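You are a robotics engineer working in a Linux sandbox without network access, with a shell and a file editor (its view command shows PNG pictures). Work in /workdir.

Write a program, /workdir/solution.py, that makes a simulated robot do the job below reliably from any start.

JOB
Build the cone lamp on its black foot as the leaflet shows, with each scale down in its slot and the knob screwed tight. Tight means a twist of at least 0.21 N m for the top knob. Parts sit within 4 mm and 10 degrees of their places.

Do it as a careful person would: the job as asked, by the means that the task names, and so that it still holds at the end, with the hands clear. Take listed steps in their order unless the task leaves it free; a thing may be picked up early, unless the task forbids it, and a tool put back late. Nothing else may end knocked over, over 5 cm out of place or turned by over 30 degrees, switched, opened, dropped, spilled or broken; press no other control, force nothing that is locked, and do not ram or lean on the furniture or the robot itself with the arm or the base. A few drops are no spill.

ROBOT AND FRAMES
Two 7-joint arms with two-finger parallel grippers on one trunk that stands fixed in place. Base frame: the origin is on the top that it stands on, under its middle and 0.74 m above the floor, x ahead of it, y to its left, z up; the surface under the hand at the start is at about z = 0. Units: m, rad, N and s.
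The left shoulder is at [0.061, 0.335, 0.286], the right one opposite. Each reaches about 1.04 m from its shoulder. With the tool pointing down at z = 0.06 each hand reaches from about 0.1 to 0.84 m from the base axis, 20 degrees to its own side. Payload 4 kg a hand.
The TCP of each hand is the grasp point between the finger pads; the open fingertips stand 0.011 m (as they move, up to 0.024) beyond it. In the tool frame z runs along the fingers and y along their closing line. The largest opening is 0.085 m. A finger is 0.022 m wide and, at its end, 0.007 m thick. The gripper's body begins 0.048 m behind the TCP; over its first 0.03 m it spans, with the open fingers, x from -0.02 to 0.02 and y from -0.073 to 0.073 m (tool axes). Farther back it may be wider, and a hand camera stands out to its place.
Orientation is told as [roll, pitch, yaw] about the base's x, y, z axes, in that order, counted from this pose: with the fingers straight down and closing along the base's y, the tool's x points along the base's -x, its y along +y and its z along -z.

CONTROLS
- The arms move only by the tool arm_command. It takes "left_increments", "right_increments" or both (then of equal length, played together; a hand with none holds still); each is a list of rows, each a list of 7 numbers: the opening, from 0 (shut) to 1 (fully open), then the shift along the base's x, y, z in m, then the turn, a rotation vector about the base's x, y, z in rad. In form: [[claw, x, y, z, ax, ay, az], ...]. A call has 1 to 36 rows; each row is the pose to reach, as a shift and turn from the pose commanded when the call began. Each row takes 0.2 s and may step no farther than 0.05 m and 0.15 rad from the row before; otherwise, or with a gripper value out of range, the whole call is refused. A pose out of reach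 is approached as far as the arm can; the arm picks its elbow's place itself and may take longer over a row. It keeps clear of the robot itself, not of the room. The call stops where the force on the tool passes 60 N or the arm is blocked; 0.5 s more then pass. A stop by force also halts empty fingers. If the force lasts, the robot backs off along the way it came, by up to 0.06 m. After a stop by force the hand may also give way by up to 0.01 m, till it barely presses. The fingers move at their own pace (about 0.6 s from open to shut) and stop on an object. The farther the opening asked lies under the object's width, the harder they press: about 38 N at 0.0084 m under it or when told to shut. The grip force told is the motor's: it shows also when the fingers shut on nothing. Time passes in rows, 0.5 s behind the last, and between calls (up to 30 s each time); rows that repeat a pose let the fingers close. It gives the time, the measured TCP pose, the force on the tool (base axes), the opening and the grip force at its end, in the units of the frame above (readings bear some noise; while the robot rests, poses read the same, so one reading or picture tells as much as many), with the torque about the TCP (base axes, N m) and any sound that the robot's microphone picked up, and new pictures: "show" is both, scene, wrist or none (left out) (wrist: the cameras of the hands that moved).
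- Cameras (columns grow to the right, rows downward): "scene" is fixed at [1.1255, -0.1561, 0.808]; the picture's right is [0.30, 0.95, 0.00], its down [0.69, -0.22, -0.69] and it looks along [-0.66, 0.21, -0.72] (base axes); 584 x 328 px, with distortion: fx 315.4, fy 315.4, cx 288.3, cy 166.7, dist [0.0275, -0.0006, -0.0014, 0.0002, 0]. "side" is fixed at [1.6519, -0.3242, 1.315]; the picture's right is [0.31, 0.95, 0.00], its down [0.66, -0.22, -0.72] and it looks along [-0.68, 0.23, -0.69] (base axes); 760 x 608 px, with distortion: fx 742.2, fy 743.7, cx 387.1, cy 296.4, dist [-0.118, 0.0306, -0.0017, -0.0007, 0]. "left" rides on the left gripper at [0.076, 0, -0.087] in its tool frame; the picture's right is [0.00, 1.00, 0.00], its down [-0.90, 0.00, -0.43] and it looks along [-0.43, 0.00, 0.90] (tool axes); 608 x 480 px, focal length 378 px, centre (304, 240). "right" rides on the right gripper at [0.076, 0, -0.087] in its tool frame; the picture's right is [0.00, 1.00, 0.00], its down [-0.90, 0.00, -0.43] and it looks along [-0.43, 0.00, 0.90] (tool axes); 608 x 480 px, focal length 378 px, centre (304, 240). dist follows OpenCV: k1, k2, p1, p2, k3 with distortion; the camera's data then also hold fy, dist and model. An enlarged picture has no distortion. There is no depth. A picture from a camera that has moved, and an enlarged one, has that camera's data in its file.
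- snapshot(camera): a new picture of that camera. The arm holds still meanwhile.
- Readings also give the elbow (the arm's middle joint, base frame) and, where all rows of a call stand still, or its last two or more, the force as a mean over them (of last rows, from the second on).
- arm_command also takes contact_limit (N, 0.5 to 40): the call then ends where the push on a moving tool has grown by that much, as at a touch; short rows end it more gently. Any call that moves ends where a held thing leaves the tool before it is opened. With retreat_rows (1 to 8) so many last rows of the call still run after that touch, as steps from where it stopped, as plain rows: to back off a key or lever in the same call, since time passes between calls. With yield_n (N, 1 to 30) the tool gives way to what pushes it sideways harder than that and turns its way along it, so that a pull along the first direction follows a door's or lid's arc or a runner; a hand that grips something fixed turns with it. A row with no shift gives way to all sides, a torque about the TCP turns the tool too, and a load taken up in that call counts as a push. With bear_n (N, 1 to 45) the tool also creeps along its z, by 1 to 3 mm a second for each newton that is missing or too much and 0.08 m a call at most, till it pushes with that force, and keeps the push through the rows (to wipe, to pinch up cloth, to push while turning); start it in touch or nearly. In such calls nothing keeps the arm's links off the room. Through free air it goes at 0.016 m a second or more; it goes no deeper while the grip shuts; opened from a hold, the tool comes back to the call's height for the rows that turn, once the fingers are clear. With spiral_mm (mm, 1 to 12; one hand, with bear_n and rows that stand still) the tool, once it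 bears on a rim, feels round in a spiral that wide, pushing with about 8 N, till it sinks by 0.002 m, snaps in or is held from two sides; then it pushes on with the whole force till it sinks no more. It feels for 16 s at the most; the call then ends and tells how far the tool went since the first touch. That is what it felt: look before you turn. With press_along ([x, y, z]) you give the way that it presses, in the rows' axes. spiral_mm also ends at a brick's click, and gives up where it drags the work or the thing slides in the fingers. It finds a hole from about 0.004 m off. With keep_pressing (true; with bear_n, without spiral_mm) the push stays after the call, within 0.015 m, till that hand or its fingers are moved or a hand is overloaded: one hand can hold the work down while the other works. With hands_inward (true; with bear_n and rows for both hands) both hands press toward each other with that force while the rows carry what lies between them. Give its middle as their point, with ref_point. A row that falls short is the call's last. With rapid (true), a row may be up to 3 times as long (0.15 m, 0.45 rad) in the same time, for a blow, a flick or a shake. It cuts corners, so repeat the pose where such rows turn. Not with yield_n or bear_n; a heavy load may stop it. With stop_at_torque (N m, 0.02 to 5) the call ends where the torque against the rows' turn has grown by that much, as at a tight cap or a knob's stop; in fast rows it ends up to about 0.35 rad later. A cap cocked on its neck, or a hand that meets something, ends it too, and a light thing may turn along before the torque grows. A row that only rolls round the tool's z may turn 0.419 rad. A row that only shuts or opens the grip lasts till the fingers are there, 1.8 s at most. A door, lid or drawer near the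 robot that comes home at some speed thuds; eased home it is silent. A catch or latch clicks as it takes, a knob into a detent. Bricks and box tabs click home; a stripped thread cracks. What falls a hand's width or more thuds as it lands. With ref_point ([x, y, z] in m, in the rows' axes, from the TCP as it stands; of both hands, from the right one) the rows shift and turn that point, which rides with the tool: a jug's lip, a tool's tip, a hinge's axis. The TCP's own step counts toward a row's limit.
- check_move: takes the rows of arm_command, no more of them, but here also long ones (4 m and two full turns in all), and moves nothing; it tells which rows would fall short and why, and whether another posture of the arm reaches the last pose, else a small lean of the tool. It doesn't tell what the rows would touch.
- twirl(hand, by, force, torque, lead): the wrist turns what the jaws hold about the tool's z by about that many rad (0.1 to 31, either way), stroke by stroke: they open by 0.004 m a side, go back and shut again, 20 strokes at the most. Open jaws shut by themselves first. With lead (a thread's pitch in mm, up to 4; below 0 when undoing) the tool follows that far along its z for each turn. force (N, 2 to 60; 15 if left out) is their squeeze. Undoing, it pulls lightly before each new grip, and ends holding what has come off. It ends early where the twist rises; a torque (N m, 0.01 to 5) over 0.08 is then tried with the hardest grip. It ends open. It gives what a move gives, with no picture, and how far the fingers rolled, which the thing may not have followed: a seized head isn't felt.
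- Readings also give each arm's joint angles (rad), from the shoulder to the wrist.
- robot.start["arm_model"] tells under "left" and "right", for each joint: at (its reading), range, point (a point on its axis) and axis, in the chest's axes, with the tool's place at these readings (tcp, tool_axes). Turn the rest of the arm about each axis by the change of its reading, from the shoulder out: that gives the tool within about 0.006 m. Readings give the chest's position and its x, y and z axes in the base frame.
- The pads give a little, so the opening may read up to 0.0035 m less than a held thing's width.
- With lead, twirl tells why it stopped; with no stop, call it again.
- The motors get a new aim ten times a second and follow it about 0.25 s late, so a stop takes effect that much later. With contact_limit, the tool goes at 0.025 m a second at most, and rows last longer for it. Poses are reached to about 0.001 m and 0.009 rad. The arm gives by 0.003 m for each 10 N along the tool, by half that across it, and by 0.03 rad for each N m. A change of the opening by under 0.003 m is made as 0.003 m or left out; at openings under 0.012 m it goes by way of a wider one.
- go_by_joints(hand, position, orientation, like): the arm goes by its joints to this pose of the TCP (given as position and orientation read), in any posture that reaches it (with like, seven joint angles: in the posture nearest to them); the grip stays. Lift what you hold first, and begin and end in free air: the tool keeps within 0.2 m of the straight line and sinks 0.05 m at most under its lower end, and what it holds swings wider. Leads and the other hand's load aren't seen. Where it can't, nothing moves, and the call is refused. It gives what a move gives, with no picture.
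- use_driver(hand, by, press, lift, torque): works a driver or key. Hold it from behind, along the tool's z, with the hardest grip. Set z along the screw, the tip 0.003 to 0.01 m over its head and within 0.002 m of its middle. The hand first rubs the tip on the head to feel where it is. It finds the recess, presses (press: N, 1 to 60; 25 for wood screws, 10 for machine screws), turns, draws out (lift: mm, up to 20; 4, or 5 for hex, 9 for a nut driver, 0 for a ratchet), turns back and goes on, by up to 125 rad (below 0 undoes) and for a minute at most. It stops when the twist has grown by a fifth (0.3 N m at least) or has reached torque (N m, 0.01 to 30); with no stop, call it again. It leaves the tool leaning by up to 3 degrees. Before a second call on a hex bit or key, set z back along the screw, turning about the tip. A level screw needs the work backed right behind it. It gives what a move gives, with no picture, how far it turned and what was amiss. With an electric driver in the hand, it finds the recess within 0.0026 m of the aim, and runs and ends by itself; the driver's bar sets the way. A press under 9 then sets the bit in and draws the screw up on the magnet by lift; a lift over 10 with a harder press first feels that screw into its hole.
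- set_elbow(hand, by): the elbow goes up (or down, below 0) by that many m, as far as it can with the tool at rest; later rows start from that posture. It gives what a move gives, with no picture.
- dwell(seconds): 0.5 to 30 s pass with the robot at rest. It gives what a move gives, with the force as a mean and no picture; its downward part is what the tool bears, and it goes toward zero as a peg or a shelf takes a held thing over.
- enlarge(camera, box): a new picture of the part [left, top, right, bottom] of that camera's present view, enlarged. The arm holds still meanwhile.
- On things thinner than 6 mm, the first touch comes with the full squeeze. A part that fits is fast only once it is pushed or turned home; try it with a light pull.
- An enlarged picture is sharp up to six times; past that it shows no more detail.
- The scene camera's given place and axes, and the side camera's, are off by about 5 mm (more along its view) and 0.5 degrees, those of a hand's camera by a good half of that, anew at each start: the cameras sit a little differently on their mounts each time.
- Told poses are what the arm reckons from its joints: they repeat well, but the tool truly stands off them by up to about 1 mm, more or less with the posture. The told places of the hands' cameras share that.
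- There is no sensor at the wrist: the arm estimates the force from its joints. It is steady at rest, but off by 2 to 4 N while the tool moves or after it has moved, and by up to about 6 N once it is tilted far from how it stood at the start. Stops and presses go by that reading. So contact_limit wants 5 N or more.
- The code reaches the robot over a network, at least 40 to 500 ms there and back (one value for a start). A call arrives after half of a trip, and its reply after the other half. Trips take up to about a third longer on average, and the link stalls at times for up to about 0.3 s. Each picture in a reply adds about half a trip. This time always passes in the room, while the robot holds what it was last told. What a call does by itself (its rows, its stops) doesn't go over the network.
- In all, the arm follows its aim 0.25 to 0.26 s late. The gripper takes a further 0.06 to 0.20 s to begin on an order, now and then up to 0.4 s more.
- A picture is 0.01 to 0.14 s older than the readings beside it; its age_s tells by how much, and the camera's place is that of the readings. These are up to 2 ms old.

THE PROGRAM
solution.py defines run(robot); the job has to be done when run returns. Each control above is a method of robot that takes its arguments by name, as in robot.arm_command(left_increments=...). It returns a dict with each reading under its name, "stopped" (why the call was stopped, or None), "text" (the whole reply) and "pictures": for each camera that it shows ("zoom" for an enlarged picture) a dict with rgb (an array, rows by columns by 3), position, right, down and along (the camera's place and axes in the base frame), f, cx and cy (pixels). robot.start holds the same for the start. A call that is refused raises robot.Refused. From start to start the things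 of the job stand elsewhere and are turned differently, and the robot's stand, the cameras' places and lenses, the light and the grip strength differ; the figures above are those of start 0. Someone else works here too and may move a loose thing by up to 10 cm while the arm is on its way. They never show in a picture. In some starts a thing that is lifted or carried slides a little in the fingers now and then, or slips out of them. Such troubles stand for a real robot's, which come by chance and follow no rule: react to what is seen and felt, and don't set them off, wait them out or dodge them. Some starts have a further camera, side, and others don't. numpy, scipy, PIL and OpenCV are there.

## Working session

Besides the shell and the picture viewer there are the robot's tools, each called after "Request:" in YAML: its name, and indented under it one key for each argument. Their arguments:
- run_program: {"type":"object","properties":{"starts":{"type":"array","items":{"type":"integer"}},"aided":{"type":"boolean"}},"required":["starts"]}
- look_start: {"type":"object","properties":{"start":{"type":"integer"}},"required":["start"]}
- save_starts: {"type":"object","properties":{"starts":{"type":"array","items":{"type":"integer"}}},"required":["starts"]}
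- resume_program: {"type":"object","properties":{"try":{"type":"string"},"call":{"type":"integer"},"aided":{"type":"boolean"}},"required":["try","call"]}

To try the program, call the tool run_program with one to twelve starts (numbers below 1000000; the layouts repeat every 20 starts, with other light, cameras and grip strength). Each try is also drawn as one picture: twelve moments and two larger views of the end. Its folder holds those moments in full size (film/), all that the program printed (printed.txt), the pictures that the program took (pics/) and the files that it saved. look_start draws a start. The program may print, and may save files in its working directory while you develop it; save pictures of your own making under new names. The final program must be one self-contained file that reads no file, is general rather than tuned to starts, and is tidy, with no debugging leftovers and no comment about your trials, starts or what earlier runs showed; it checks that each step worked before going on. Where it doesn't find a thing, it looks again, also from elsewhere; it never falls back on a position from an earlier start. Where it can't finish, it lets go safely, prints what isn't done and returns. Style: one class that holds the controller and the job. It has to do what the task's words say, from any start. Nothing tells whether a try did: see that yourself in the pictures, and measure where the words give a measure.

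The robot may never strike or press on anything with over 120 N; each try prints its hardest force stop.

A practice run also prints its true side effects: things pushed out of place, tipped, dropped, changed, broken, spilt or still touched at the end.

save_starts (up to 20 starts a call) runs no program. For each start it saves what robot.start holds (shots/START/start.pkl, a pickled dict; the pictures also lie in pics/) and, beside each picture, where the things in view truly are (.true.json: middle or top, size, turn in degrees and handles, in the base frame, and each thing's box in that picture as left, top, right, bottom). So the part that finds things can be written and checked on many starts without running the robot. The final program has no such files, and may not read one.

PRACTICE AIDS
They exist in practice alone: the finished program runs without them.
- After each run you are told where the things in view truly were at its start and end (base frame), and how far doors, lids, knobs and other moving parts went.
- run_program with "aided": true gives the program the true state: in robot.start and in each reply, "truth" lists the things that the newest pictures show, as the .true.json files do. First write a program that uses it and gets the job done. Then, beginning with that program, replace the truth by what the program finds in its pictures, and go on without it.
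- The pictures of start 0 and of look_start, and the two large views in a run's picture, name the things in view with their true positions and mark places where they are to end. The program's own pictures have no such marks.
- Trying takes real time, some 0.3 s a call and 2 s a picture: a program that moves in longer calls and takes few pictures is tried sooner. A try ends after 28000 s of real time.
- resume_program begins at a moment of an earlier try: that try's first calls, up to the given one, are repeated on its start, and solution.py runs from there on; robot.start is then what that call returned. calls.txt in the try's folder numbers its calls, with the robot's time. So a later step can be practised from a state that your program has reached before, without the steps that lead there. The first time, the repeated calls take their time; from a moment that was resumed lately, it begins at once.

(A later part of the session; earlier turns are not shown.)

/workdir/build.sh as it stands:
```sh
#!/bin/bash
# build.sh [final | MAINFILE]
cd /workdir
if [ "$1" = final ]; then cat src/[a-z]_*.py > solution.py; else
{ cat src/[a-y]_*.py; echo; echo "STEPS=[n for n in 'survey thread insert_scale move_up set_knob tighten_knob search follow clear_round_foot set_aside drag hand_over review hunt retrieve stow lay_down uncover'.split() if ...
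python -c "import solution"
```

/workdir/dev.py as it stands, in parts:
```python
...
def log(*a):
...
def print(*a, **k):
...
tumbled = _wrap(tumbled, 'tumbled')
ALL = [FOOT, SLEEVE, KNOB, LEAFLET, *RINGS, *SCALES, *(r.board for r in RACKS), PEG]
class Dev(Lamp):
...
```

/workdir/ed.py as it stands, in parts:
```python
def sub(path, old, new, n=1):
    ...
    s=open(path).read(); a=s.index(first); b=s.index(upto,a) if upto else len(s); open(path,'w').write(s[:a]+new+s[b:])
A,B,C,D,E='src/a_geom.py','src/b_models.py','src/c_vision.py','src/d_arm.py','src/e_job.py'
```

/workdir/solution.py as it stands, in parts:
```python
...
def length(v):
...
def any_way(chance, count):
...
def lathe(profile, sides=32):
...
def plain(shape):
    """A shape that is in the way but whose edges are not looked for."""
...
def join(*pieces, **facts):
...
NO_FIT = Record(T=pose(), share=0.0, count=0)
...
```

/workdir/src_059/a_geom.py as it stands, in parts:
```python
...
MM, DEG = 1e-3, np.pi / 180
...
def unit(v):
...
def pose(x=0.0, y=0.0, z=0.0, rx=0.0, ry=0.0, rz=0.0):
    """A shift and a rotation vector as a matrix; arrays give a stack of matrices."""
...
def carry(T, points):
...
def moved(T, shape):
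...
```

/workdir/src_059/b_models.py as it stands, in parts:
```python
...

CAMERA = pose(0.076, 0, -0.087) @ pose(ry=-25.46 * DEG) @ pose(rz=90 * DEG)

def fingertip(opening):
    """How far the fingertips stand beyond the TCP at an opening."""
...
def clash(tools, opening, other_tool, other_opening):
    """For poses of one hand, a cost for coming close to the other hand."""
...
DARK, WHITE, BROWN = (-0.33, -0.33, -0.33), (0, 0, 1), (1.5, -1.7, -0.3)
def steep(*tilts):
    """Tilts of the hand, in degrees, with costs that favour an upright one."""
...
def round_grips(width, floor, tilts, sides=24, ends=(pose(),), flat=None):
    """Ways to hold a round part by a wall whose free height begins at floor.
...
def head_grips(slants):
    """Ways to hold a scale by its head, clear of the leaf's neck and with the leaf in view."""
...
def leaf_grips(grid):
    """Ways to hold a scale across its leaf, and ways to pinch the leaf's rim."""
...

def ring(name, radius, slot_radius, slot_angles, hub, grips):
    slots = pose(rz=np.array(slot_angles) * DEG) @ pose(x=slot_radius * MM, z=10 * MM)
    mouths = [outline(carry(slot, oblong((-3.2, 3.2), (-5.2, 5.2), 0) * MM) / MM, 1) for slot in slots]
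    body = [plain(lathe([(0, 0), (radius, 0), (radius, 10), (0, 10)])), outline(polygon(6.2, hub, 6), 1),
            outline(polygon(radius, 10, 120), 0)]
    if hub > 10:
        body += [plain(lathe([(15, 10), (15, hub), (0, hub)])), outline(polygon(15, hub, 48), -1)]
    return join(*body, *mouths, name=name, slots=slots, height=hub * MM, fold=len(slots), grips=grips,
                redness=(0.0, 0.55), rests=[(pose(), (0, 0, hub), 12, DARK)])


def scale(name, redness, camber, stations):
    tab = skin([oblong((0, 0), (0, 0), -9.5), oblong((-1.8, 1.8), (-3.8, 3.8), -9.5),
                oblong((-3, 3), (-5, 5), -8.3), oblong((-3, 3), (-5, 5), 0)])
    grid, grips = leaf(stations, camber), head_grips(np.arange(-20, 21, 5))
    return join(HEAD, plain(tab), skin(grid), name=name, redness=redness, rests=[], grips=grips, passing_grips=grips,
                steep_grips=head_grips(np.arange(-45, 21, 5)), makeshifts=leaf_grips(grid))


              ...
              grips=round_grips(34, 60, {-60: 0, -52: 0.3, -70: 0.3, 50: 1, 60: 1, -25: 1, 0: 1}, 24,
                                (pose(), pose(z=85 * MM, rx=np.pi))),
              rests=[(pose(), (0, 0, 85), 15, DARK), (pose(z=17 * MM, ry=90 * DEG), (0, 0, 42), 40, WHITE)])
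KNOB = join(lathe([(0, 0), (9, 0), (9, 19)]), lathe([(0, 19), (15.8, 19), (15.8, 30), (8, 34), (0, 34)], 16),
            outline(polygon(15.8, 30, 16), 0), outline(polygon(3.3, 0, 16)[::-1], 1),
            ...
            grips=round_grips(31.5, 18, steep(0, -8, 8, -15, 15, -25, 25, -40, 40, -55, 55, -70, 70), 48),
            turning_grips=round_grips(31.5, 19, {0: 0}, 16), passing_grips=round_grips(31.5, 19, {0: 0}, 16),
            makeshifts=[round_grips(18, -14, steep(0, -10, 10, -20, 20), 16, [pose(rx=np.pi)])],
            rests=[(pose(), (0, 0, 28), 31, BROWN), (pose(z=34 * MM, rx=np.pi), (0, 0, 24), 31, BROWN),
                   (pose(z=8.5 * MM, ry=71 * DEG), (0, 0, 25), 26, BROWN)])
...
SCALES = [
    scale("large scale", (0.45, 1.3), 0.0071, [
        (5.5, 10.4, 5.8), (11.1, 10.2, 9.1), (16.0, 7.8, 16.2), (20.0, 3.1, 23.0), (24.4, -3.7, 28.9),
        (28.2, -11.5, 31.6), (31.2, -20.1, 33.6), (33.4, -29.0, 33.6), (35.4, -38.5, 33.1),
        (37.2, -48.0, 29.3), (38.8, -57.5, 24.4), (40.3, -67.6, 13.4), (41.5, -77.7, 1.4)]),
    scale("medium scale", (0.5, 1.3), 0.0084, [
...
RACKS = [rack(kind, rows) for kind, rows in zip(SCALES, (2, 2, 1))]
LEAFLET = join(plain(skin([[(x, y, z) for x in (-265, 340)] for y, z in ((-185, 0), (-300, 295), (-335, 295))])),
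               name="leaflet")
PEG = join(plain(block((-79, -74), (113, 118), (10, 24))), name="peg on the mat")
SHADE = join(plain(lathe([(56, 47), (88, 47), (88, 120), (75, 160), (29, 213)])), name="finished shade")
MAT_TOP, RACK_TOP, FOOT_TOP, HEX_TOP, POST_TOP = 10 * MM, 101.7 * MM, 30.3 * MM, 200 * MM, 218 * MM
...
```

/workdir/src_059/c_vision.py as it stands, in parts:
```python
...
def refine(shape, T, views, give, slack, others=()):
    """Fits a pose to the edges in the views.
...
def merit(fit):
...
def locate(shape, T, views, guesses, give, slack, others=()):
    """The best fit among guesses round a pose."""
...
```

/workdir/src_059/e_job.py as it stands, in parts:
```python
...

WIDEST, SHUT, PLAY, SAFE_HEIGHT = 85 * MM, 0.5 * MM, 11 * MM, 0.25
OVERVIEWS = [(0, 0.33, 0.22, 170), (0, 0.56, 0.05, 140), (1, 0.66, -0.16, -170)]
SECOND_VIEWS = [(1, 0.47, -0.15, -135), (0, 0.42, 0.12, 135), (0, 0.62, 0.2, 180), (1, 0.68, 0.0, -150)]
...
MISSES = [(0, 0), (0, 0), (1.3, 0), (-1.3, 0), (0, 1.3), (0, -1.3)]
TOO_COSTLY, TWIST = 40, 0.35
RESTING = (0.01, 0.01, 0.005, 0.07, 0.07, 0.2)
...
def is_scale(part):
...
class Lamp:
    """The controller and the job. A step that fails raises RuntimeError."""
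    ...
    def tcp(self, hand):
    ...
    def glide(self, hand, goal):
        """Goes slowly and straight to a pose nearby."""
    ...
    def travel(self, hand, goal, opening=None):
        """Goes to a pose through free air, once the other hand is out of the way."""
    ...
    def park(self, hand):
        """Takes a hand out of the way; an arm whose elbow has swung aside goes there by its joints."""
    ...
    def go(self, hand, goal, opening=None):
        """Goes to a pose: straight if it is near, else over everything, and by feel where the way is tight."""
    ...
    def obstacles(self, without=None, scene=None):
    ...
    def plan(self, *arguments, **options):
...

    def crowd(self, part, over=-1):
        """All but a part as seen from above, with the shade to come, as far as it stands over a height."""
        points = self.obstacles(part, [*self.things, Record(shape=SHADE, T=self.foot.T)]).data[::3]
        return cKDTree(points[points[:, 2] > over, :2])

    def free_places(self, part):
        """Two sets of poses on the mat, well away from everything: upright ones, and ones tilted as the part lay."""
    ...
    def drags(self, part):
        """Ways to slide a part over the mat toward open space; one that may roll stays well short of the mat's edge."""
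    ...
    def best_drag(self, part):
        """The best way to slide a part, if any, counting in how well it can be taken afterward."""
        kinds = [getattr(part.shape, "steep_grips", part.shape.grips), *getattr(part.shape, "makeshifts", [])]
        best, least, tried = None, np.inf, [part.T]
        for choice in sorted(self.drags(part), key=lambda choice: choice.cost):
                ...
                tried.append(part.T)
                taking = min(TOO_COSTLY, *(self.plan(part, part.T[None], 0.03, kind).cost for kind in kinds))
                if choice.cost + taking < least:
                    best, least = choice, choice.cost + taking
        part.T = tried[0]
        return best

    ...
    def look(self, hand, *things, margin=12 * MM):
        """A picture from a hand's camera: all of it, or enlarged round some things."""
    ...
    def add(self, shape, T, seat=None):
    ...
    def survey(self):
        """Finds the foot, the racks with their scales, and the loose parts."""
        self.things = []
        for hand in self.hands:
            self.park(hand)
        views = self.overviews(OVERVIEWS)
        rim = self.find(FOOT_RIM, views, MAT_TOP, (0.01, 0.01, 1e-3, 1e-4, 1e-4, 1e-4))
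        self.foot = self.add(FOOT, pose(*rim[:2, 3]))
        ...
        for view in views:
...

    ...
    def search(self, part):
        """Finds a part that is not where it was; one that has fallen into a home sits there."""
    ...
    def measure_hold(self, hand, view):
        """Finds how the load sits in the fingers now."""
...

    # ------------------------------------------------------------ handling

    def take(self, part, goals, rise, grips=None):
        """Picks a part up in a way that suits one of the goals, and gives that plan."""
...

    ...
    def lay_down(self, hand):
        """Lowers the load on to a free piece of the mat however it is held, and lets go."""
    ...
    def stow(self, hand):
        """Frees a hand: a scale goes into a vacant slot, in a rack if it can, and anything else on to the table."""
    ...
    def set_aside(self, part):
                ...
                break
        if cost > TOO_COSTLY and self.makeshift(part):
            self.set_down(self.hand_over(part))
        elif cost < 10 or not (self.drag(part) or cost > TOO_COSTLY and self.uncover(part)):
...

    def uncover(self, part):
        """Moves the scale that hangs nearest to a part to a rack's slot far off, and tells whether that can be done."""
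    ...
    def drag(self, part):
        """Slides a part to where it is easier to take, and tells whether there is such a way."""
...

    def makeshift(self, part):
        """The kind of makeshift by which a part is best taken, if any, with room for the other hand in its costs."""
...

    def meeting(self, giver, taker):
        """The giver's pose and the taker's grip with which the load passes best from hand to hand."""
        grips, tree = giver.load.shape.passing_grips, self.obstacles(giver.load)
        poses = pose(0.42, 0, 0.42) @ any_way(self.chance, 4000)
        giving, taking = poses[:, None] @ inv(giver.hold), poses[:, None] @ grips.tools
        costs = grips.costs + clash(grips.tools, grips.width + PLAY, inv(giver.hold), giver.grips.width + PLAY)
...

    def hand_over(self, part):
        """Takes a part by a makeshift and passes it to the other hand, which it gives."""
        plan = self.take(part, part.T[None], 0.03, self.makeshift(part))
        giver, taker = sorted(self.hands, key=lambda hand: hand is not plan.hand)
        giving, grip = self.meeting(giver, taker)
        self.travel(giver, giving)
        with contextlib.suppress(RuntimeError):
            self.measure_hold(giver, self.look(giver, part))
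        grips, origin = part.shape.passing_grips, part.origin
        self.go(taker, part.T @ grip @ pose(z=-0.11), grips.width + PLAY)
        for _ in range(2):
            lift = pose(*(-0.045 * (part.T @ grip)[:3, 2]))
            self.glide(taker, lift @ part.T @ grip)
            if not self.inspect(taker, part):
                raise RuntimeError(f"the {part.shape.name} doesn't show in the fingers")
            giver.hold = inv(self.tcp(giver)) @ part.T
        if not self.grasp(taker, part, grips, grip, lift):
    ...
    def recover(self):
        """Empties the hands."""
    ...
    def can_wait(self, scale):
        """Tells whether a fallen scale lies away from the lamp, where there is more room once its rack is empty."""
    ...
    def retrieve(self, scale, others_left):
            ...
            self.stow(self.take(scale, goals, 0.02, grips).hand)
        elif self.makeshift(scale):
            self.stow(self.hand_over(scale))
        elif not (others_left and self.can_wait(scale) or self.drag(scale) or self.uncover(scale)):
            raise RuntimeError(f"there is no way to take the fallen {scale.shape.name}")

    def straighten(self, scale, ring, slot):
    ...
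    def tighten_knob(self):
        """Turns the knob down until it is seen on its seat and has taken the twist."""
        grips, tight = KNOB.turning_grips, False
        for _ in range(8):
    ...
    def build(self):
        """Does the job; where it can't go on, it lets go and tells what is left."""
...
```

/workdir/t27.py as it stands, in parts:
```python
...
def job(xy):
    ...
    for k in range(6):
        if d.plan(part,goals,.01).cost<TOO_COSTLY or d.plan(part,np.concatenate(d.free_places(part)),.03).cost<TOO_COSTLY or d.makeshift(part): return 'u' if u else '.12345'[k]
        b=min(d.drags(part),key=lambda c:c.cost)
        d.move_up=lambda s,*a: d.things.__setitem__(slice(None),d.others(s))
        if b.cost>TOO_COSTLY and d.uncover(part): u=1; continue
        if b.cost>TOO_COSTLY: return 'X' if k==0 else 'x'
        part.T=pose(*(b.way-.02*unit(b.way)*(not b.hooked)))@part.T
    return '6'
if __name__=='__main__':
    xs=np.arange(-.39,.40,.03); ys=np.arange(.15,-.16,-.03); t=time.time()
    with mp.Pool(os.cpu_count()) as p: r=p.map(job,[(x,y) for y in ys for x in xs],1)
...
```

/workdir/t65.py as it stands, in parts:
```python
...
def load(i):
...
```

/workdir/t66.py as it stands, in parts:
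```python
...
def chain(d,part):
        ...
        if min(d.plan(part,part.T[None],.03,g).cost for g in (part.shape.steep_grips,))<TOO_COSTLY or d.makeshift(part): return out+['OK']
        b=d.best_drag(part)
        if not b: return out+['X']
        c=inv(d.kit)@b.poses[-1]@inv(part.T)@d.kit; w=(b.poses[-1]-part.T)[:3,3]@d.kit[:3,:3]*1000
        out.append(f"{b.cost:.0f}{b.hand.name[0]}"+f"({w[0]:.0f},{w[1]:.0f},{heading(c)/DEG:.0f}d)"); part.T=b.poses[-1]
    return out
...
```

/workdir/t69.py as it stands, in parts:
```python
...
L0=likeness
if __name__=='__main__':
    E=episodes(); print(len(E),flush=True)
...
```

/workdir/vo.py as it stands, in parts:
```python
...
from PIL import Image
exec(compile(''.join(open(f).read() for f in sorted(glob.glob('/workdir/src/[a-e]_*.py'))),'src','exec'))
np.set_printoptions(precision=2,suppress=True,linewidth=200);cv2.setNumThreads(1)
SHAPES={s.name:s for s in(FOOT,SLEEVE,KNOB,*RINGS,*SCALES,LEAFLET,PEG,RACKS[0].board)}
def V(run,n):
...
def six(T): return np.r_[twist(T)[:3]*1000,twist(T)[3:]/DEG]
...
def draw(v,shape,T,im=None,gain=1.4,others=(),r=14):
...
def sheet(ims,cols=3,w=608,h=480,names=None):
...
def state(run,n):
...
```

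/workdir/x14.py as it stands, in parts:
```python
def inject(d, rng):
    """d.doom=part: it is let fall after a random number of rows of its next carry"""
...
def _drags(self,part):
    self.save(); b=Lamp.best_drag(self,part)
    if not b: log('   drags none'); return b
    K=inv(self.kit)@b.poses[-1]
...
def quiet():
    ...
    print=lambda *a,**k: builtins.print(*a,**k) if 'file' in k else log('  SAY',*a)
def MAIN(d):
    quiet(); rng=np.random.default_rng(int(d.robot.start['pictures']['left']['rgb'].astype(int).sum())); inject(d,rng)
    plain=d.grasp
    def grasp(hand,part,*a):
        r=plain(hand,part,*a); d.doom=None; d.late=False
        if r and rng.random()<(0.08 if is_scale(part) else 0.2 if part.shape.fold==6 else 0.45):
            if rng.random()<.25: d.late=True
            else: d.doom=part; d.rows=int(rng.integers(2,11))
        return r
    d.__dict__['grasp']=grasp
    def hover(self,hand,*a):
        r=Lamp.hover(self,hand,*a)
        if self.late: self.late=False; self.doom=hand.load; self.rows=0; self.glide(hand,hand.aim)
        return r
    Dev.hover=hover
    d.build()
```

```bash
cd /workdir
cat > t72.py <<'E'
from vo import *
import re,time,multiprocessing as mp
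def swing(shape0,Tp,tcp,width,views,screens,chance):
    pads=tcp@pose(z=fingertip(width)-6*MM)
    shape=moved(inv(pads)@Tp,shape0); screens=[*screens,views[0].fingers]
    fit=refine(shape,pads,views,np.repeat([2*MM,.05],3),3*MM,screens)
    for sway in (.1,.25,.5):
        guesses=pads@pose(*chance.normal(0,(3*MM,MM,3*MM,sway,sway,sway),(30000,6)).T)
        f=locate(shape,pads,views,guesses,np.repeat([3*MM,.1],3),3*MM,screens)
        if merit(f)>merit(fit)+.03: fit=f
    return fit,fit.T@inv(pads)@Tp,inv(pads)@fit.T
def job(c):
    run,name,w,n,ok=c; a,b=V(run,n),V(run,n+1); S=SHAPES[name]; t=time.process_time()
    if a.hold is None: return None
    fit,T,D=swing(S,a.tcp@a.hold,a.tcp,w*MM,[a,b],[],np.random.default_rng(0))
    ref=''
    if ok:
        c=V(run,n+2); R=[T for nm,T in c.things if nm==name and T[2,3]>.3]
        if R: ref=six(inv(R[0])@T).round()
    return f"{run[:3]}_{run[9:]} {name[:6]} w{w:.0f} v{n} ok={ok} {six(D).round()} m {merit(fit):.2f} ref {ref} {time.process_time()-t:.1f}s", (None if ok else draw(b,S,T,r=24))
if __name__=='__main__':
    cases=[]
    for f in sorted(glob.glob('runs/05[1479]*/log.txt')):
        for m in re.finditer(r'hand_over ([a-z ]+) #.*?grip True w ([\d.]+).*?held v(\d+)(.*?)(SAY|grip )',open(f).read(),re.S):
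            if f'v{int(m[3])+1} ' in m[4] and m[0].count('hand_over')==1: cases.append((f.split('/')[1],m[1],float(m[2]),int(m[3]),m[5]!='SAY'))
    ims=[]
    with mp.Pool(2) as p:
        for r in p.imap(job,cases):
            if r: print(r[0],flush=True); ims+=[r[1]] if r[1] is not None else []
    sheet(ims,4,400,316)
E
python t72.py
```

```text
051_141 knob w18 v150 ok=False [-1. -1.  2. -1.  1. -1.] m 0.54 ref  0.5s
051_141 knob w18 v161 ok=True [-1. -0.  1. -1.  2.  0.] m 0.60 ref [-1.  0. -1.  1.  1. -0.] 0.5s
051_149 large  w66 v49 ok=True [-0. -1.  1. -1.  0.  0.] m 0.40 ref [-0.  1. -1.  0. -1. -1.] 0.4s
051_151 small  w66 v140 ok=True [-1. -1.  0.  1.  2. -0.] m 0.52 ref [-0.  0. -1. -0.  0.  0.] 0.5s
051_153 knob w18 v162 ok=True [-2. -0.  2.  0.  2. -0.] m 0.52 ref [ 0.  1.  0.  2. -0. -0.] 0.5s
051_159 knob w18 v103 ok=True [-0.  0.  1. -0.  2. -7.] m 0.55 ref [  5.   3.  -4.   7. -13.   1.] 0.5s
054_207 large  w0 v58 ok=False [ -0.  -1.  -4. -16.   2.  -3.] m 0.14 ref  0.4s
054_207 large  w2 v70 ok=True [ 2.  2.  4. -3. -0. -1.] m 0.53 ref [-0. -0. -1. -0. -0.  1.] 0.5s
054_213 knob w18 v21 ok=True [ 0.  0. -1. -2. -1. -1.] m 0.37 ref [ 0. -1. -1. -2. -0.  0.] 0.5s
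057_241 medium w64 v82 ok=True [  2.  -1.   1.   0. -44.   1.] m 0.61 ref [-0. -0. -1. -0. -0.  0.] 0.4s
057_243 medium w64 v152 ok=True [-2. -1. -1.  2. 37. -1.] m 0.45 ref [-1. -0. -2. -0. -0.  0.] 0.5s
057_245 medium w3 v115 ok=True [ -2.   0.  -0. -10.   1.  -2.] m 0.33 ref [-2.  0. -2.  1. -2. -2.] 0.5s
059_240 medium w4 v98 ok=False [ 1. -1.  0.  6. -2. -6.] m 0.40 ref  0.4s
059_240 medium w4 v110 ok=False [-1.  1. -1. -4.  9. -6.] m 0.49 ref  0.4s
059_240 medium w3 v122 ok=False [-2.  1. -0. -4. 10. -6.] m 0.52 ref  0.4s
059_240 medium w3 v188 ok=True [ 2.  0.  0. -7.  3.  9.] m 0.50 ref [-1.  0. -1.  0. -1. -0.] 0.5s
059_240 medium w4 v221 ok=False [ 5.  0. -8. -7. -9.  7.] m 0.39 ref  0.5s
059_240 medium w4 v233 ok=False [ 5. -0. -9. -6. -5.  8.] m 0.33 ref  0.5s
059_240 medium w4 v245 ok=True [ 5.  0. -8. -6. -6.  8.] m 0.33 ref [-2.  1. -6.  0. -1. -1.] 0.5s
059_241 medium w64 v70 ok=True [-0.  0. -0. -1. 24. -0.] m 0.53 ref [-0.  0. -1.  0. -0. -0.] 0.5s
059_242 medium w64 v124 ok=True [-2.  0.  2.  0.  0.  0.] m 0.49 ref [-0.  0.  0. -0.  1. -0.] 0.5s
059_242 medium w64 v157 ok=True [-1. -0. -0.  1.  2.  0.] m 0.54 ref [-1. -0. -2.  0. -1.  0.] 0.4s
059_244 medium w64 v69 ok=False [ -1.  -1.   1.  -7. -75.  -1.] m 0.54 ref  0.5s
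059_244 medium w4 v105 ok=True [  2.  -1.   4. -10.  -2.  -2.] m 0.48 ref [-0. -0. -1.  0.  0. -0.] 0.4s
059_244 medium w64 v125 ok=True [ 0.  1. -1.  0. -1.  1.] m 0.49 ref [-1.  0. -1. -0.  1.  0.] 0.5s
059_244 medium w3 v153 ok=True [-4.  1.  4. -6. -6. -1.] m 0.41 ref [-1. -1. -2.  1. -1.  1.] 0.4s
059_245 medium w64 v99 ok=True [-2.  2.  2. -1.  0. -1.] m 0.38 ref [-0.  0. -1. -0. -0.  1.] 0.5s
059_245 medium w64 v114 ok=True [  2.   1.   2.  -2. -55.   2.] m 0.33 ref [-1. -0. -1.  0. -0.  2.] 0.4s
059_246 medium w64 v67 ok=True [  1.   1.   1.  -0. -45.   2.] m 0.39 ref [ 0. -0. -0. -0.  1.  3.] 0.4s
059_246 medium w64 v141 ok=True [ 1. -1. -2. -3. -0.  2.] m 0.35 ref [-1.  0. -2.  0. -1. -1.] 0.4s
059_247 medium w64 v67 ok=True [ -0.  -0.   1.  -1. -34.  -0.] m 0.42 ref [-2.  0. -3.  0. -1. -1.] 0.5s
059_247 medium w64 v85 ok=True [-2. -0.  2. -1. 21. -1.] m 0.47 ref [-1. -0. -2.  0. -1. -0.] 0.5s
059_247 medium w4 v128 ok=True [ -2.  -1.  -1. -10.   2.  -1.] m 0.46 ref [ 1.  1.  3.  3.  1. -2.] 0.4s
```

View /workdir/v/a.png

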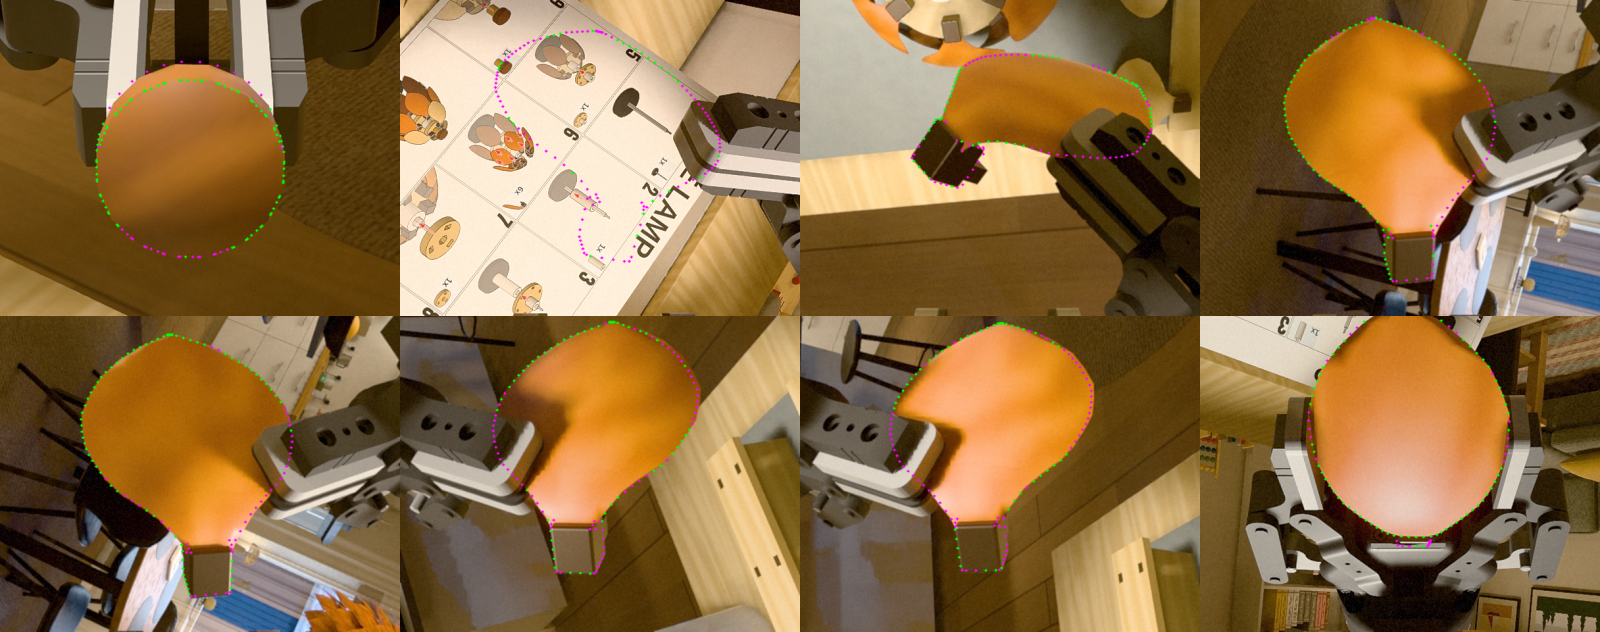

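```bash
cd /workdir && cat ed.py && cat > e70.py <<'EOF'
from ed import *
E='src/e_job.py'; B='src/b_models.py'
sub(E,'''    # ------------------------------------------------------------ handling
''','''    def measure_swing(self, giver, taker):
        """Finds with the cameras of both hands how a load has swung about the pads that hold it."""
        part, pads = giver.load, pose(z=fingertip(giver.grips.width) - 6 * MM)
        views = [self.look(hand, part, margin=0.025) for hand in (giver, taker)]
        shape, T, fit = moved(inv(pads) @ giver.hold, part.shape), self.tcp(giver) @ pads, NO_FIT
        for swing in sorted(np.arange(-3, 4) * 0.4, key=abs):
            guesses = pose(*self.chance.normal(0, (3 * MM, MM, 3 * MM, 0.12, 0.2, 0.12), (20000, 6)).T)
            swung = locate(shape, T @ pose(ry=swing), views, T @ pose(ry=swing) @ guesses, np.repeat([3 * MM, 0.1], 3),
                           3 * MM, [views[0].fingers])
            fit = swung if merit(swung) > merit(fit) + 0.03 else fit
        if merit(fit) < 0.2:
            raise RuntimeError(f"the {part.shape.name} doesn't show in the fingers")
        part.T = fit.T @ inv(pads) @ giver.hold
        giver.hold = inv(self.tcp(giver)) @ part.T

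    # ------------------------------------------------------------ handling
''')
sub(E,'''    def meeting(self, giver, taker):
        """The giver's pose and the taker's grip with which the load passes best from hand to hand."""
        grips, tree = giver.load.shape.passing_grips, self.obstacles(giver.load)
        poses = pose(0.42, 0, 0.42) @ any_way(self.chance, 4000)
''','''    def meeting(self, giver, taker, poses):
        """The giver's pose and the taker's grip with which the load, in one of some poses, changes hands best."""
        grips, tree = giver.load.shape.passing_grips, self.obstacles(giver.load)
''')
sub(E,'''        giving, grip = self.meeting(giver, taker)
        self.travel(giver, giving)
        with contextlib.suppress(RuntimeError):
            self.measure_hold(giver, self.look(giver, part))
        grips, origin = part.shape.passing_grips, part.origin
        self.go(taker, part.T @ grip @ pose(z=-0.11), grips.width + PLAY)
''','''        grips, origin = part.shape.passing_grips, part.origin
        giving, grip = self.meeting(giver, taker, pose(0.42, 0, 0.42) @ any_way(self.chance, 4000))
        self.travel(giver, giving)
        self.go(taker, part.T @ grip @ pose(z=-0.11), grips.width + PLAY)
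        self.measure_swing(giver, taker)
        grip = self.meeting(giver, taker, part.T[None])[1]
        self.glide(taker, part.T @ grip @ pose(z=-0.11))
''')
sub(E,'''        plan = self.take(part, part.T[None], 0.03, self.makeshift(part))
''','''        plan = self.take(part, part.T[None], 0.03, self.handiest(part, part.shape.makeshifts).grips)
''')
s=open(E).read(); i=s.index('    def makeshift(self, part):'); j=s.index('    def meeting(')
open(E,'w').write(s[:i]+s[j:])
sub(E,'''    def crowd(self, part, over=-1):''','''    def handiest(self, part, kinds):
        """The best plan just to lift a part by one of some kinds of grips; it has no grips if none will do."""
        plans = [self.plan(part, part.T[None], 0.03, kind) for kind in kinds]
        return min([Record(cost=TOO_COSTLY, grips=None), *plans], key=lambda plan: plan.cost)

    def crowd(self, part, over=-1):''')
sub(E,'''        kinds = [getattr(part.shape, "steep_grips", part.shape.grips), *getattr(part.shape, "makeshifts", [])]
''','''        kinds = [getattr(part.shape, "steep_grips", part.shape.grips), *part.shape.makeshifts]
''')
sub(E,'''                taking = min(TOO_COSTLY, *(self.plan(part, part.T[None], 0.03, kind).cost for kind in kinds))
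                if choice.cost + taking < least:
                    best, least = choice, choice.cost + taking
''','''                cost = choice.cost + self.handiest(part, kinds).cost
                if cost < least:
                    best, least = choice, cost
''')
sub(E,'''        if cost > TOO_COSTLY and self.makeshift(part):''','''        if cost > TOO_COSTLY and self.handiest(part, part.shape.makeshifts).grips:''')
sub(E,'''        elif self.makeshift(scale):
            self.stow(self.hand_over(scale))
        elif not (others_left and self.can_wait(scale) or self.drag(scale) or self.uncover(scale)):
            raise RuntimeError(f"there is no way to take the fallen {scale.shape.name}")
''','''        elif self.handiest(scale, scale.shape.makeshifts).grips:
            self.stow(self.hand_over(scale))
        elif not (others_left and self.can_wait(scale) or self.carry_off(scale) or self.drag(scale)
                  or self.uncover(scale)):
            raise RuntimeError(f"there is no way to take the fallen {scale.shape.name}")

    def carry_off(self, scale):
        """Brings a scale by any grip on its leaf to a free piece of the mat, and tells whether that can be done."""
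        grips = self.handiest(scale, scale.shape.leaf_grips).grips
        if not grips or length((self.free_places(scale)[0] - scale.T)[:, :2, 3]).min() < 0.1:
            return False
        self.lay_down(self.take(scale, scale.T[None], 0.03, grips).hand)
        return True
''')
sub(E,'''        self.things = []
        for hand in self.hands:
            self.park(hand)
''','''        self.things = []
        for hand in self.hands:
            self.add(ARM_BASE, pose(*hand.shoulder[:2]))
            self.park(hand)
''')
sub(B,'''def ring(name,''','''def makeshifts(kinds, passing):
    """Kinds of grips with costs for the room that they deny to the other hand."""
    return [Record(tools=kind.tools, width=kind.width, costs=kind.costs + np.min(
        [clash(kind.tools, kind.width + PLAY, T, passing.width + PLAY) for T in passing.tools], 0)) for kind in kinds]


def ring(name,''')
sub(B,'''                redness=(0.0, 0.55), rests=[(pose(), (0, 0, hub), 12, DARK)])''','''                makeshifts=[], redness=(0.0, 0.55), rests=[(pose(), (0, 0, hub), 12, DARK)])''')
sub(B,'''                steep_grips=head_grips(np.arange(-45, 21, 5)), makeshifts=leaf_grips(grid))''','''                steep_grips=head_grips(np.arange(-45, 21, 5)), leaf_grips=leaf_grips(grid),
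                makeshifts=makeshifts(leaf_grips(grid), grips))''')
sub(B,'''                                (pose(), pose(z=85 * MM, rx=np.pi))),
''','''                                (pose(), pose(z=85 * MM, rx=np.pi))), makeshifts=[],
''')
sub(B,'''KNOB = join(''','''TURNING_GRIPS = round_grips(31.5, 19, {0: 0}, 16)
KNOB = join(''')
sub(B,'''            turning_grips=round_grips(31.5, 19, {0: 0}, 16), passing_grips=round_grips(31.5, 19, {0: 0}, 16),
            makeshifts=[round_grips(18, -14, steep(0, -10, 10, -20, 20), 16, [pose(rx=np.pi)])],
''','''            passing_grips=TURNING_GRIPS,
            makeshifts=makeshifts([round_grips(18, -14, steep(0, -10, 10, -20, 20), 16, [pose(rx=np.pi)])],
                                  TURNING_GRIPS),
''')
sub(E,'KNOB.turning_grips','TURNING_GRIPS')
sub(B,'''SHADE = join(''','''ARM_BASE = join(plain(lathe([(48, 0), (48, 335), (0, 335)], 12)), name="base of an arm")
SHADE = join(''')
sub(B,'''CAMERA = pose(0.076''','''WIDEST, SHUT, PLAY = 85 * MM, 0.5 * MM, 11 * MM
CAMERA = pose(0.076''')
sub(E,'''WIDEST, SHUT, PLAY, SAFE_HEIGHT = 85 * MM, 0.5 * MM, 11 * MM, 0.25
''','')
sub(E,'TOO_COSTLY, TWIST = 40, 0.35','SAFE_HEIGHT, TOO_COSTLY, TWIST = 0.25, 40, 0.35')
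EOF
python e70.py && sed -i 's/RACKS), PEG\]/RACKS), PEG, ARM_BASE]/' dev.py vo.py && sed -i 's/LEAFLET,PEG,RACKS/LEAFLET,PEG,ARM_BASE,RACKS/' vo.py && sed -i 's/lay_down uncover/lay_down uncover carry_off/' build.sh && time ./build.sh final && awk 'length>120' solution.py; python - <<'E'
import solution as s
print(len(s.ARM_BASE.cloud),len(s.LEAFLET.cloud),len(s.RACKS[0].board.cloud))
E
```

```text
def sub(path, old, new, n=1):
    s=open(path).read(); assert s.count(old)>=1, (path, old); assert n==0 or s.count(old)==n, (path, old, s.count(old)); open(path,'w').write(s.replace(old,new))
def cut(path, first, upto, new):
    s=open(path).read(); a=s.index(first); b=s.index(upto,a) if upto else len(s); open(path,'w').write(s[:a]+new+s[b:])
A,B,C,D,E='src/a_geom.py','src/b_models.py','src/c_vision.py','src/d_arm.py','src/e_job.py'
5317 1561 6329
real	0m2.218s
user	0m2.301s
sys	0m0.082s
```

```bash
cd /workdir && cat > t73.py <<'E'
from vo import *
import re,time
def bases(d):
    for h in d.hands: d.things.insert(0,Record(shape=ARM_BASE,T=pose(*h.shoulder[:2]),seat=None,seen=True,origin=None,slots=np.array([])))
if __name__=='__main__':
  for run in ('052_start160','052_start172'):
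    L=open(f'runs/{run}/log.txt').read(); n=int(re.search(r'insert_scale medium ring #(\d+)',L)[1])
    for b in (0,1):
        d=state(run,n); d.misgrips=[]
        if b: bases(d)
        t=time.process_time(); ring=d.rings[1]
        print(run,b,[[f"{min(p.cost,99):.1f}{p.hand.name[0] if p.cost<999 else ''}" for p in sorted(d.plans(s,ring.T@ring.slots,.02),key=lambda p:p.cost)[::5]] for s in d.scales[1]],round(time.process_time()-t,1))
  d=state('059_start243',613); bases(d); part=[s for s in d.scales[1] if not s.seat][0]
  print(d.handiest(part,part.shape.makeshifts).cost,d.handiest(part,part.shape.leaf_grips).cost)
  d=state('059_start245',964); bases(d); part=[s for s in d.scales[1] if not s.seat][0]
  print(d.handiest(part,part.shape.makeshifts).cost,d.handiest(part,part.shape.leaf_grips).cost)
E
python t73.py; grep -A60 "^hand_over medium scale #883" runs/059_start245/log.txt | grep -v refine | cut -c1-150 | awk '/SAY/{print;exit}1'
```

```text
052_start160 0 [['0.1l', '0.4l'], ['1.5l', '1.8l'], ['1.6r', '1.8l'], ['0.9l', '1.2l'], ['0.6l', '0.9l'], ['0.1l', '0.4l']] 0.2
052_start160 1 [['0.1l', '0.4l'], ['1.5l', '1.8l'], ['1.6r', '1.8l'], ['0.9l', '1.2l'], ['0.6l', '0.9l'], ['0.1l', '0.4l']] 0.2
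052_start172 0 [['0.7l', '1.1l'], ['1.6r', '2.6r'], ['1.9l', '2.2l'], ['1.2l', '1.5l'], ['0.8l', '1.1l'], ['0.2l', '0.5l']] 0.2
052_start172 1 [['0.7l', '1.1l'], ['1.6r', '2.6r'], ['1.9l', '2.2l'], ['1.2l', '1.5l'], ['0.8l', '1.1l'], ['0.2l', '0.5l']] 0.2
40 2.693001156478868
40 40
hand_over medium scale #883 t=1933 cpu=230
    locate medium scale v128 [-0.1  0.3 -4.4 -0.1 -0.9  0.5] share 0.76 n 39
    feel #893 True off [-0.5  0.4  0.6] F [ 0.5 -1.2  0.3] M [ 1.2  0.5 -0.4]
    grip True w 63.6 f 40.1 F [ 0.2 -1.6  3. ]
    feel #895 True off [-0.  -0.4  1. ] F [-1.6 -1.   1.5] M [ 2.2 -2.3 -0.4]
      #897 arm_command stopped in row 5 (right hand): the held thing left the tool; the commanded pose is now the measured one []
  SAY Trying again: the medium scale slipped out of the fingers.
```

```bash
cd /workdir && python - <<'E'
from ed import *
f='t27.py'
sub(f,"d.makeshift(part)","d.handiest(part,part.shape.makeshifts).grips")
sub(f,"b=min(d.drags(part),key=lambda c:c.cost)","b=d.best_drag(part)")
sub(f,"if b.cost>TOO_COSTLY and","if not b and")
sub(f,"if b.cost>TOO_COSTLY:","if not b:")
sub(f,"part.T=pose(*(b.way-.02*unit(b.way)*(not b.hooked)))@part.T","part.T=b.poses[-1]")
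sub(f,"xs=np.arange(-.39,.40,.03); ys=np.arange(.15,-.16,-.03)","xs=np.arange(-.39,.40,.03); ys=np.arange(.15,-.16,-.06)")
E
timeout 270 python t27.py knob; timeout 290 python t27.py ring; cat o_ring.txt | head -14
```

```text
knob 218
. . 1 1 . . . . . . . . . . . . . . . . . . . . 6 X .
. . # 2 . . # # . . . . . . . . . . . . . . . 1 # x .
. X # X 1 1 # # . . 1 . . # . 1 . . . . . . . # # x .
1 . # # . . # # X . X # # # # # 1 . . . . . . 1 # 1 .
x X # . . 1 # # X . X X # # # 1 . . . . . . . # # . .
. X X 1 . . . . . . 1 . . X x . . . . . . . . 1 . . .
ring 207
. . # . . . # # # . . . . . . . . . . . . . . . # 1 .
. # # # . . # # . . # # . . . . . . . . . . . # # # .
. # # # . . # # u 1 1 . # # # . . . . . . . . # # # .
. # # # . . # # x x x # # # # # . . . . . . . # # # .
. # # # . . # # x x x # # # # # . . . . . . . # # # .
X X # . . . # # . . . 3 u X 1 . . . . . . . . . # . .
ring 866
. . # . . . # # # . . . . . . . . . . . . . . . # 1 .
. # # # . . # # . . # # . . . . . . . . . . . # # # .
. # # # . . # # . . # # . . . . . . . . . . . # # # .
. # # # . . # # u 2 1 . . . . . . . . . . . . # # # .
. # # # . . # # u 1 1 . # # # . . . . . . . . # # # .
. # # # . . # # u u u # # # # # . . . . . . . # # # .
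. # # # . . # # x x x # # # # # . . . . . . . # # # .
. # # # . . # # x x x # # # # # . . . . . . . # # # .
. # # # . . # # x x x # # # # # . . . . . . . # # # .
X # # # . . # # u u u x # # # . . . . . . . . # # # .
X X # . . x # # . . . . x X 1 . . . . . . . . . # . .
```

```bash
cd /workdir && sed "s#/workdir/src/#/workdir/src_056/#; s/, ARM_BASE\]/]/; s/ARM_BASE,//" vo.py > vo56.py && sed -e 's/from vo import/from vo56 import/; s/d.handiest(part,part.shape.makeshifts).grips/d.makeshift(part)/; s/b=d.best_drag(part)/b=min(d.drags(part),key=lambda c:c.cost)/; s/if not b and/if b.cost>TOO_COSTLY and/; s/if not b:/if b.cost>TOO_COSTLY:/; s/part.T=b.poses\[-1\]/part.T=pose(*(b.way-.02*unit(b.way)*(not b.hooked)))@part.T/' t27.py > t27o.py && timeout 560 python t27o.py knob; sed -n '/def drags/,/# -----/p' src_056/e_job.py; sed -n '/^def pushers/,/^def head/p' src_056/b_models.py
```

```text
knob 244
. . 1 1 . . . . . . . . . . . . . . . . . . . . x X .
. . # x . . # # . . . . . . . . . . . . . . . 1 # X .
. X # X x x # # . . 1 . . # . 1 . . . . . . . # # X .
x . # # . . # # X . X # # # # # 1 . . . . . . 1 # x .
x X # . . x # # X . X X # # # x . . . . . . . # # . .
. X X X . . . . . . 1 . . X x . . . . . . . . x . . .
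    def drags(self, part):
        """Ways to slide a part over the mat toward open space, hooked by a slot or pushed with the shut fingertips."""
        others, everything, crowd, balls = self.obstacles(part), self.obstacles(), self.crowd(part, 0.04), hand_balls(0)
        load = carry(part.T, thinned(part.shape.cloud, 8 * MM))
        middle, holes = load.mean(0), carry(part.T, part.slots.reshape(-1, 4, 4)[:, :3, 3])
        for yaw, hand, hooked in itertools.product(np.arange(24) * 15 * DEG, self.hands, {False, len(holes) > 0}):
            ways = np.outer(np.arange(13) * 0.02, pose(rz=yaw)[:3, 0])
            shifts = ways if hooked else ways[[0, *range(12)]]
            scraping = others.query(load + shifts[:, None], distance_upper_bound=0.01)[0].min(1) < 4 * MM
            barred = scraping & shifts.any(1) | (self.floor(middle + shifts + ways[[0, 2], None]) == 0).any(0)
            cramped = np.maximum(0.1 - crowd.query((middle + shifts)[:, :2])[0], 0)
            tools = hooks(holes[(holes - holes.mean(0)) @ ways[1] > -1e-9], yaw) if hooked else pushers(load, yaw)
            ends = np.array([tools, pose(z=0.02) @ tools if hooked else tools @ pose(z=-0.05)])
            entry = np.concatenate([np.linspace(*ends, 3), DESCENT[1:] @ ends[1]])
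            entering = self.effort(hand, entry, balls, others if hooked else everything).max(0) + self.doubt(tools)
            fit = np.argsort(entering)[:30]
            along = pose(*ways.T)[:, None] @ entry[:None if hooked else 1, None, fit]
            sliding = self.effort(hand, along, balls, others)
            efforts = np.maximum.accumulate(np.maximum(sliding[0], entering[fit]) + 100 * barred[:, None])
            costs = 4 * np.maximum(efforts, sliding.max(0))
            costs += (not hooked) * (3 - np.cos(4 * (heading(tools[fit]) - yaw)))
            costs += (200 * cramped + 10 * length(ways) + 100 * (length(shifts) < 0.03))[:, None]
            far, k = np.unravel_index(costs.argmin(), costs.shape)
            yield Record(cost=costs.min(), hand=hand, hooked=hooked, ends=ends[:, fit[k]], way=ways[far])

    # ------------------------------------------------------------ looking
def pushers(points, yaw):
    """Ways to set the shut fingertips just over the mat, behind a thing that is to be pushed along yaw."""
    middle, tilts = pose(*points.mean(0)[:2], MAT_TOP, rz=yaw), np.array([0, -25, 25, -45, 45, -62]) * DEG
    x, y, _ = carry(inv(middle), points).T
    tips = pose(x[np.abs(y) < 0.012].min() - np.array([[0.018], [0.03]]), 0, (3 + 11 * np.abs(np.sin(tilts))) * MM)
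    leans = tool(np.arange(12)[:, None, None] * 30 * DEG, tilts)
    return (middle @ tips @ leans @ pose(z=-fingertip(0))).reshape(-1, 4, 4)


def head_grips(slants):
```

```bash
cd /workdir && python - <<'E'
s=open('x14.py').read(); s=s[:s.index('def MAIN(d):')]
s+='''def MAIN(d):
    quiet(); rng=np.random.default_rng(int(d.robot.start['pictures']['left']['rgb'].astype(int).sum())); inject(d,rng)
    plain=d.grasp; had=[]; lost=[]
    def grasp(hand,part,*a):
        r=plain(hand,part,*a); d.doom=None
        if r and not any(part is p for p in had):
            had.append(part); x=carry(inv(d.kit),part.T[None,:3,3])[0,0]
            if rng.random()<((0.45 if abs(x)>.33 or part.shape is SCALES[2] else .2 if x>0 else .1) if is_scale(part) else 0.4 if part is d.knob or part is d.rings[2] else 0):
                d.doom=part; d.rows=int(rng.integers(6,11))
        return r
    d.__dict__['grasp']=grasp
    def fill(self,tier):
        try: Lamp.fill(self,tier)
        except RuntimeError as e:
            log('GIVEUP',tier,e); builtins.print('giveup',tier,e); self.recover()
    Dev.fill=fill
    d.build()
'''
open('x18.py','w').write(s)
E
./build.sh x18.py
```

```text
(no output)
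```

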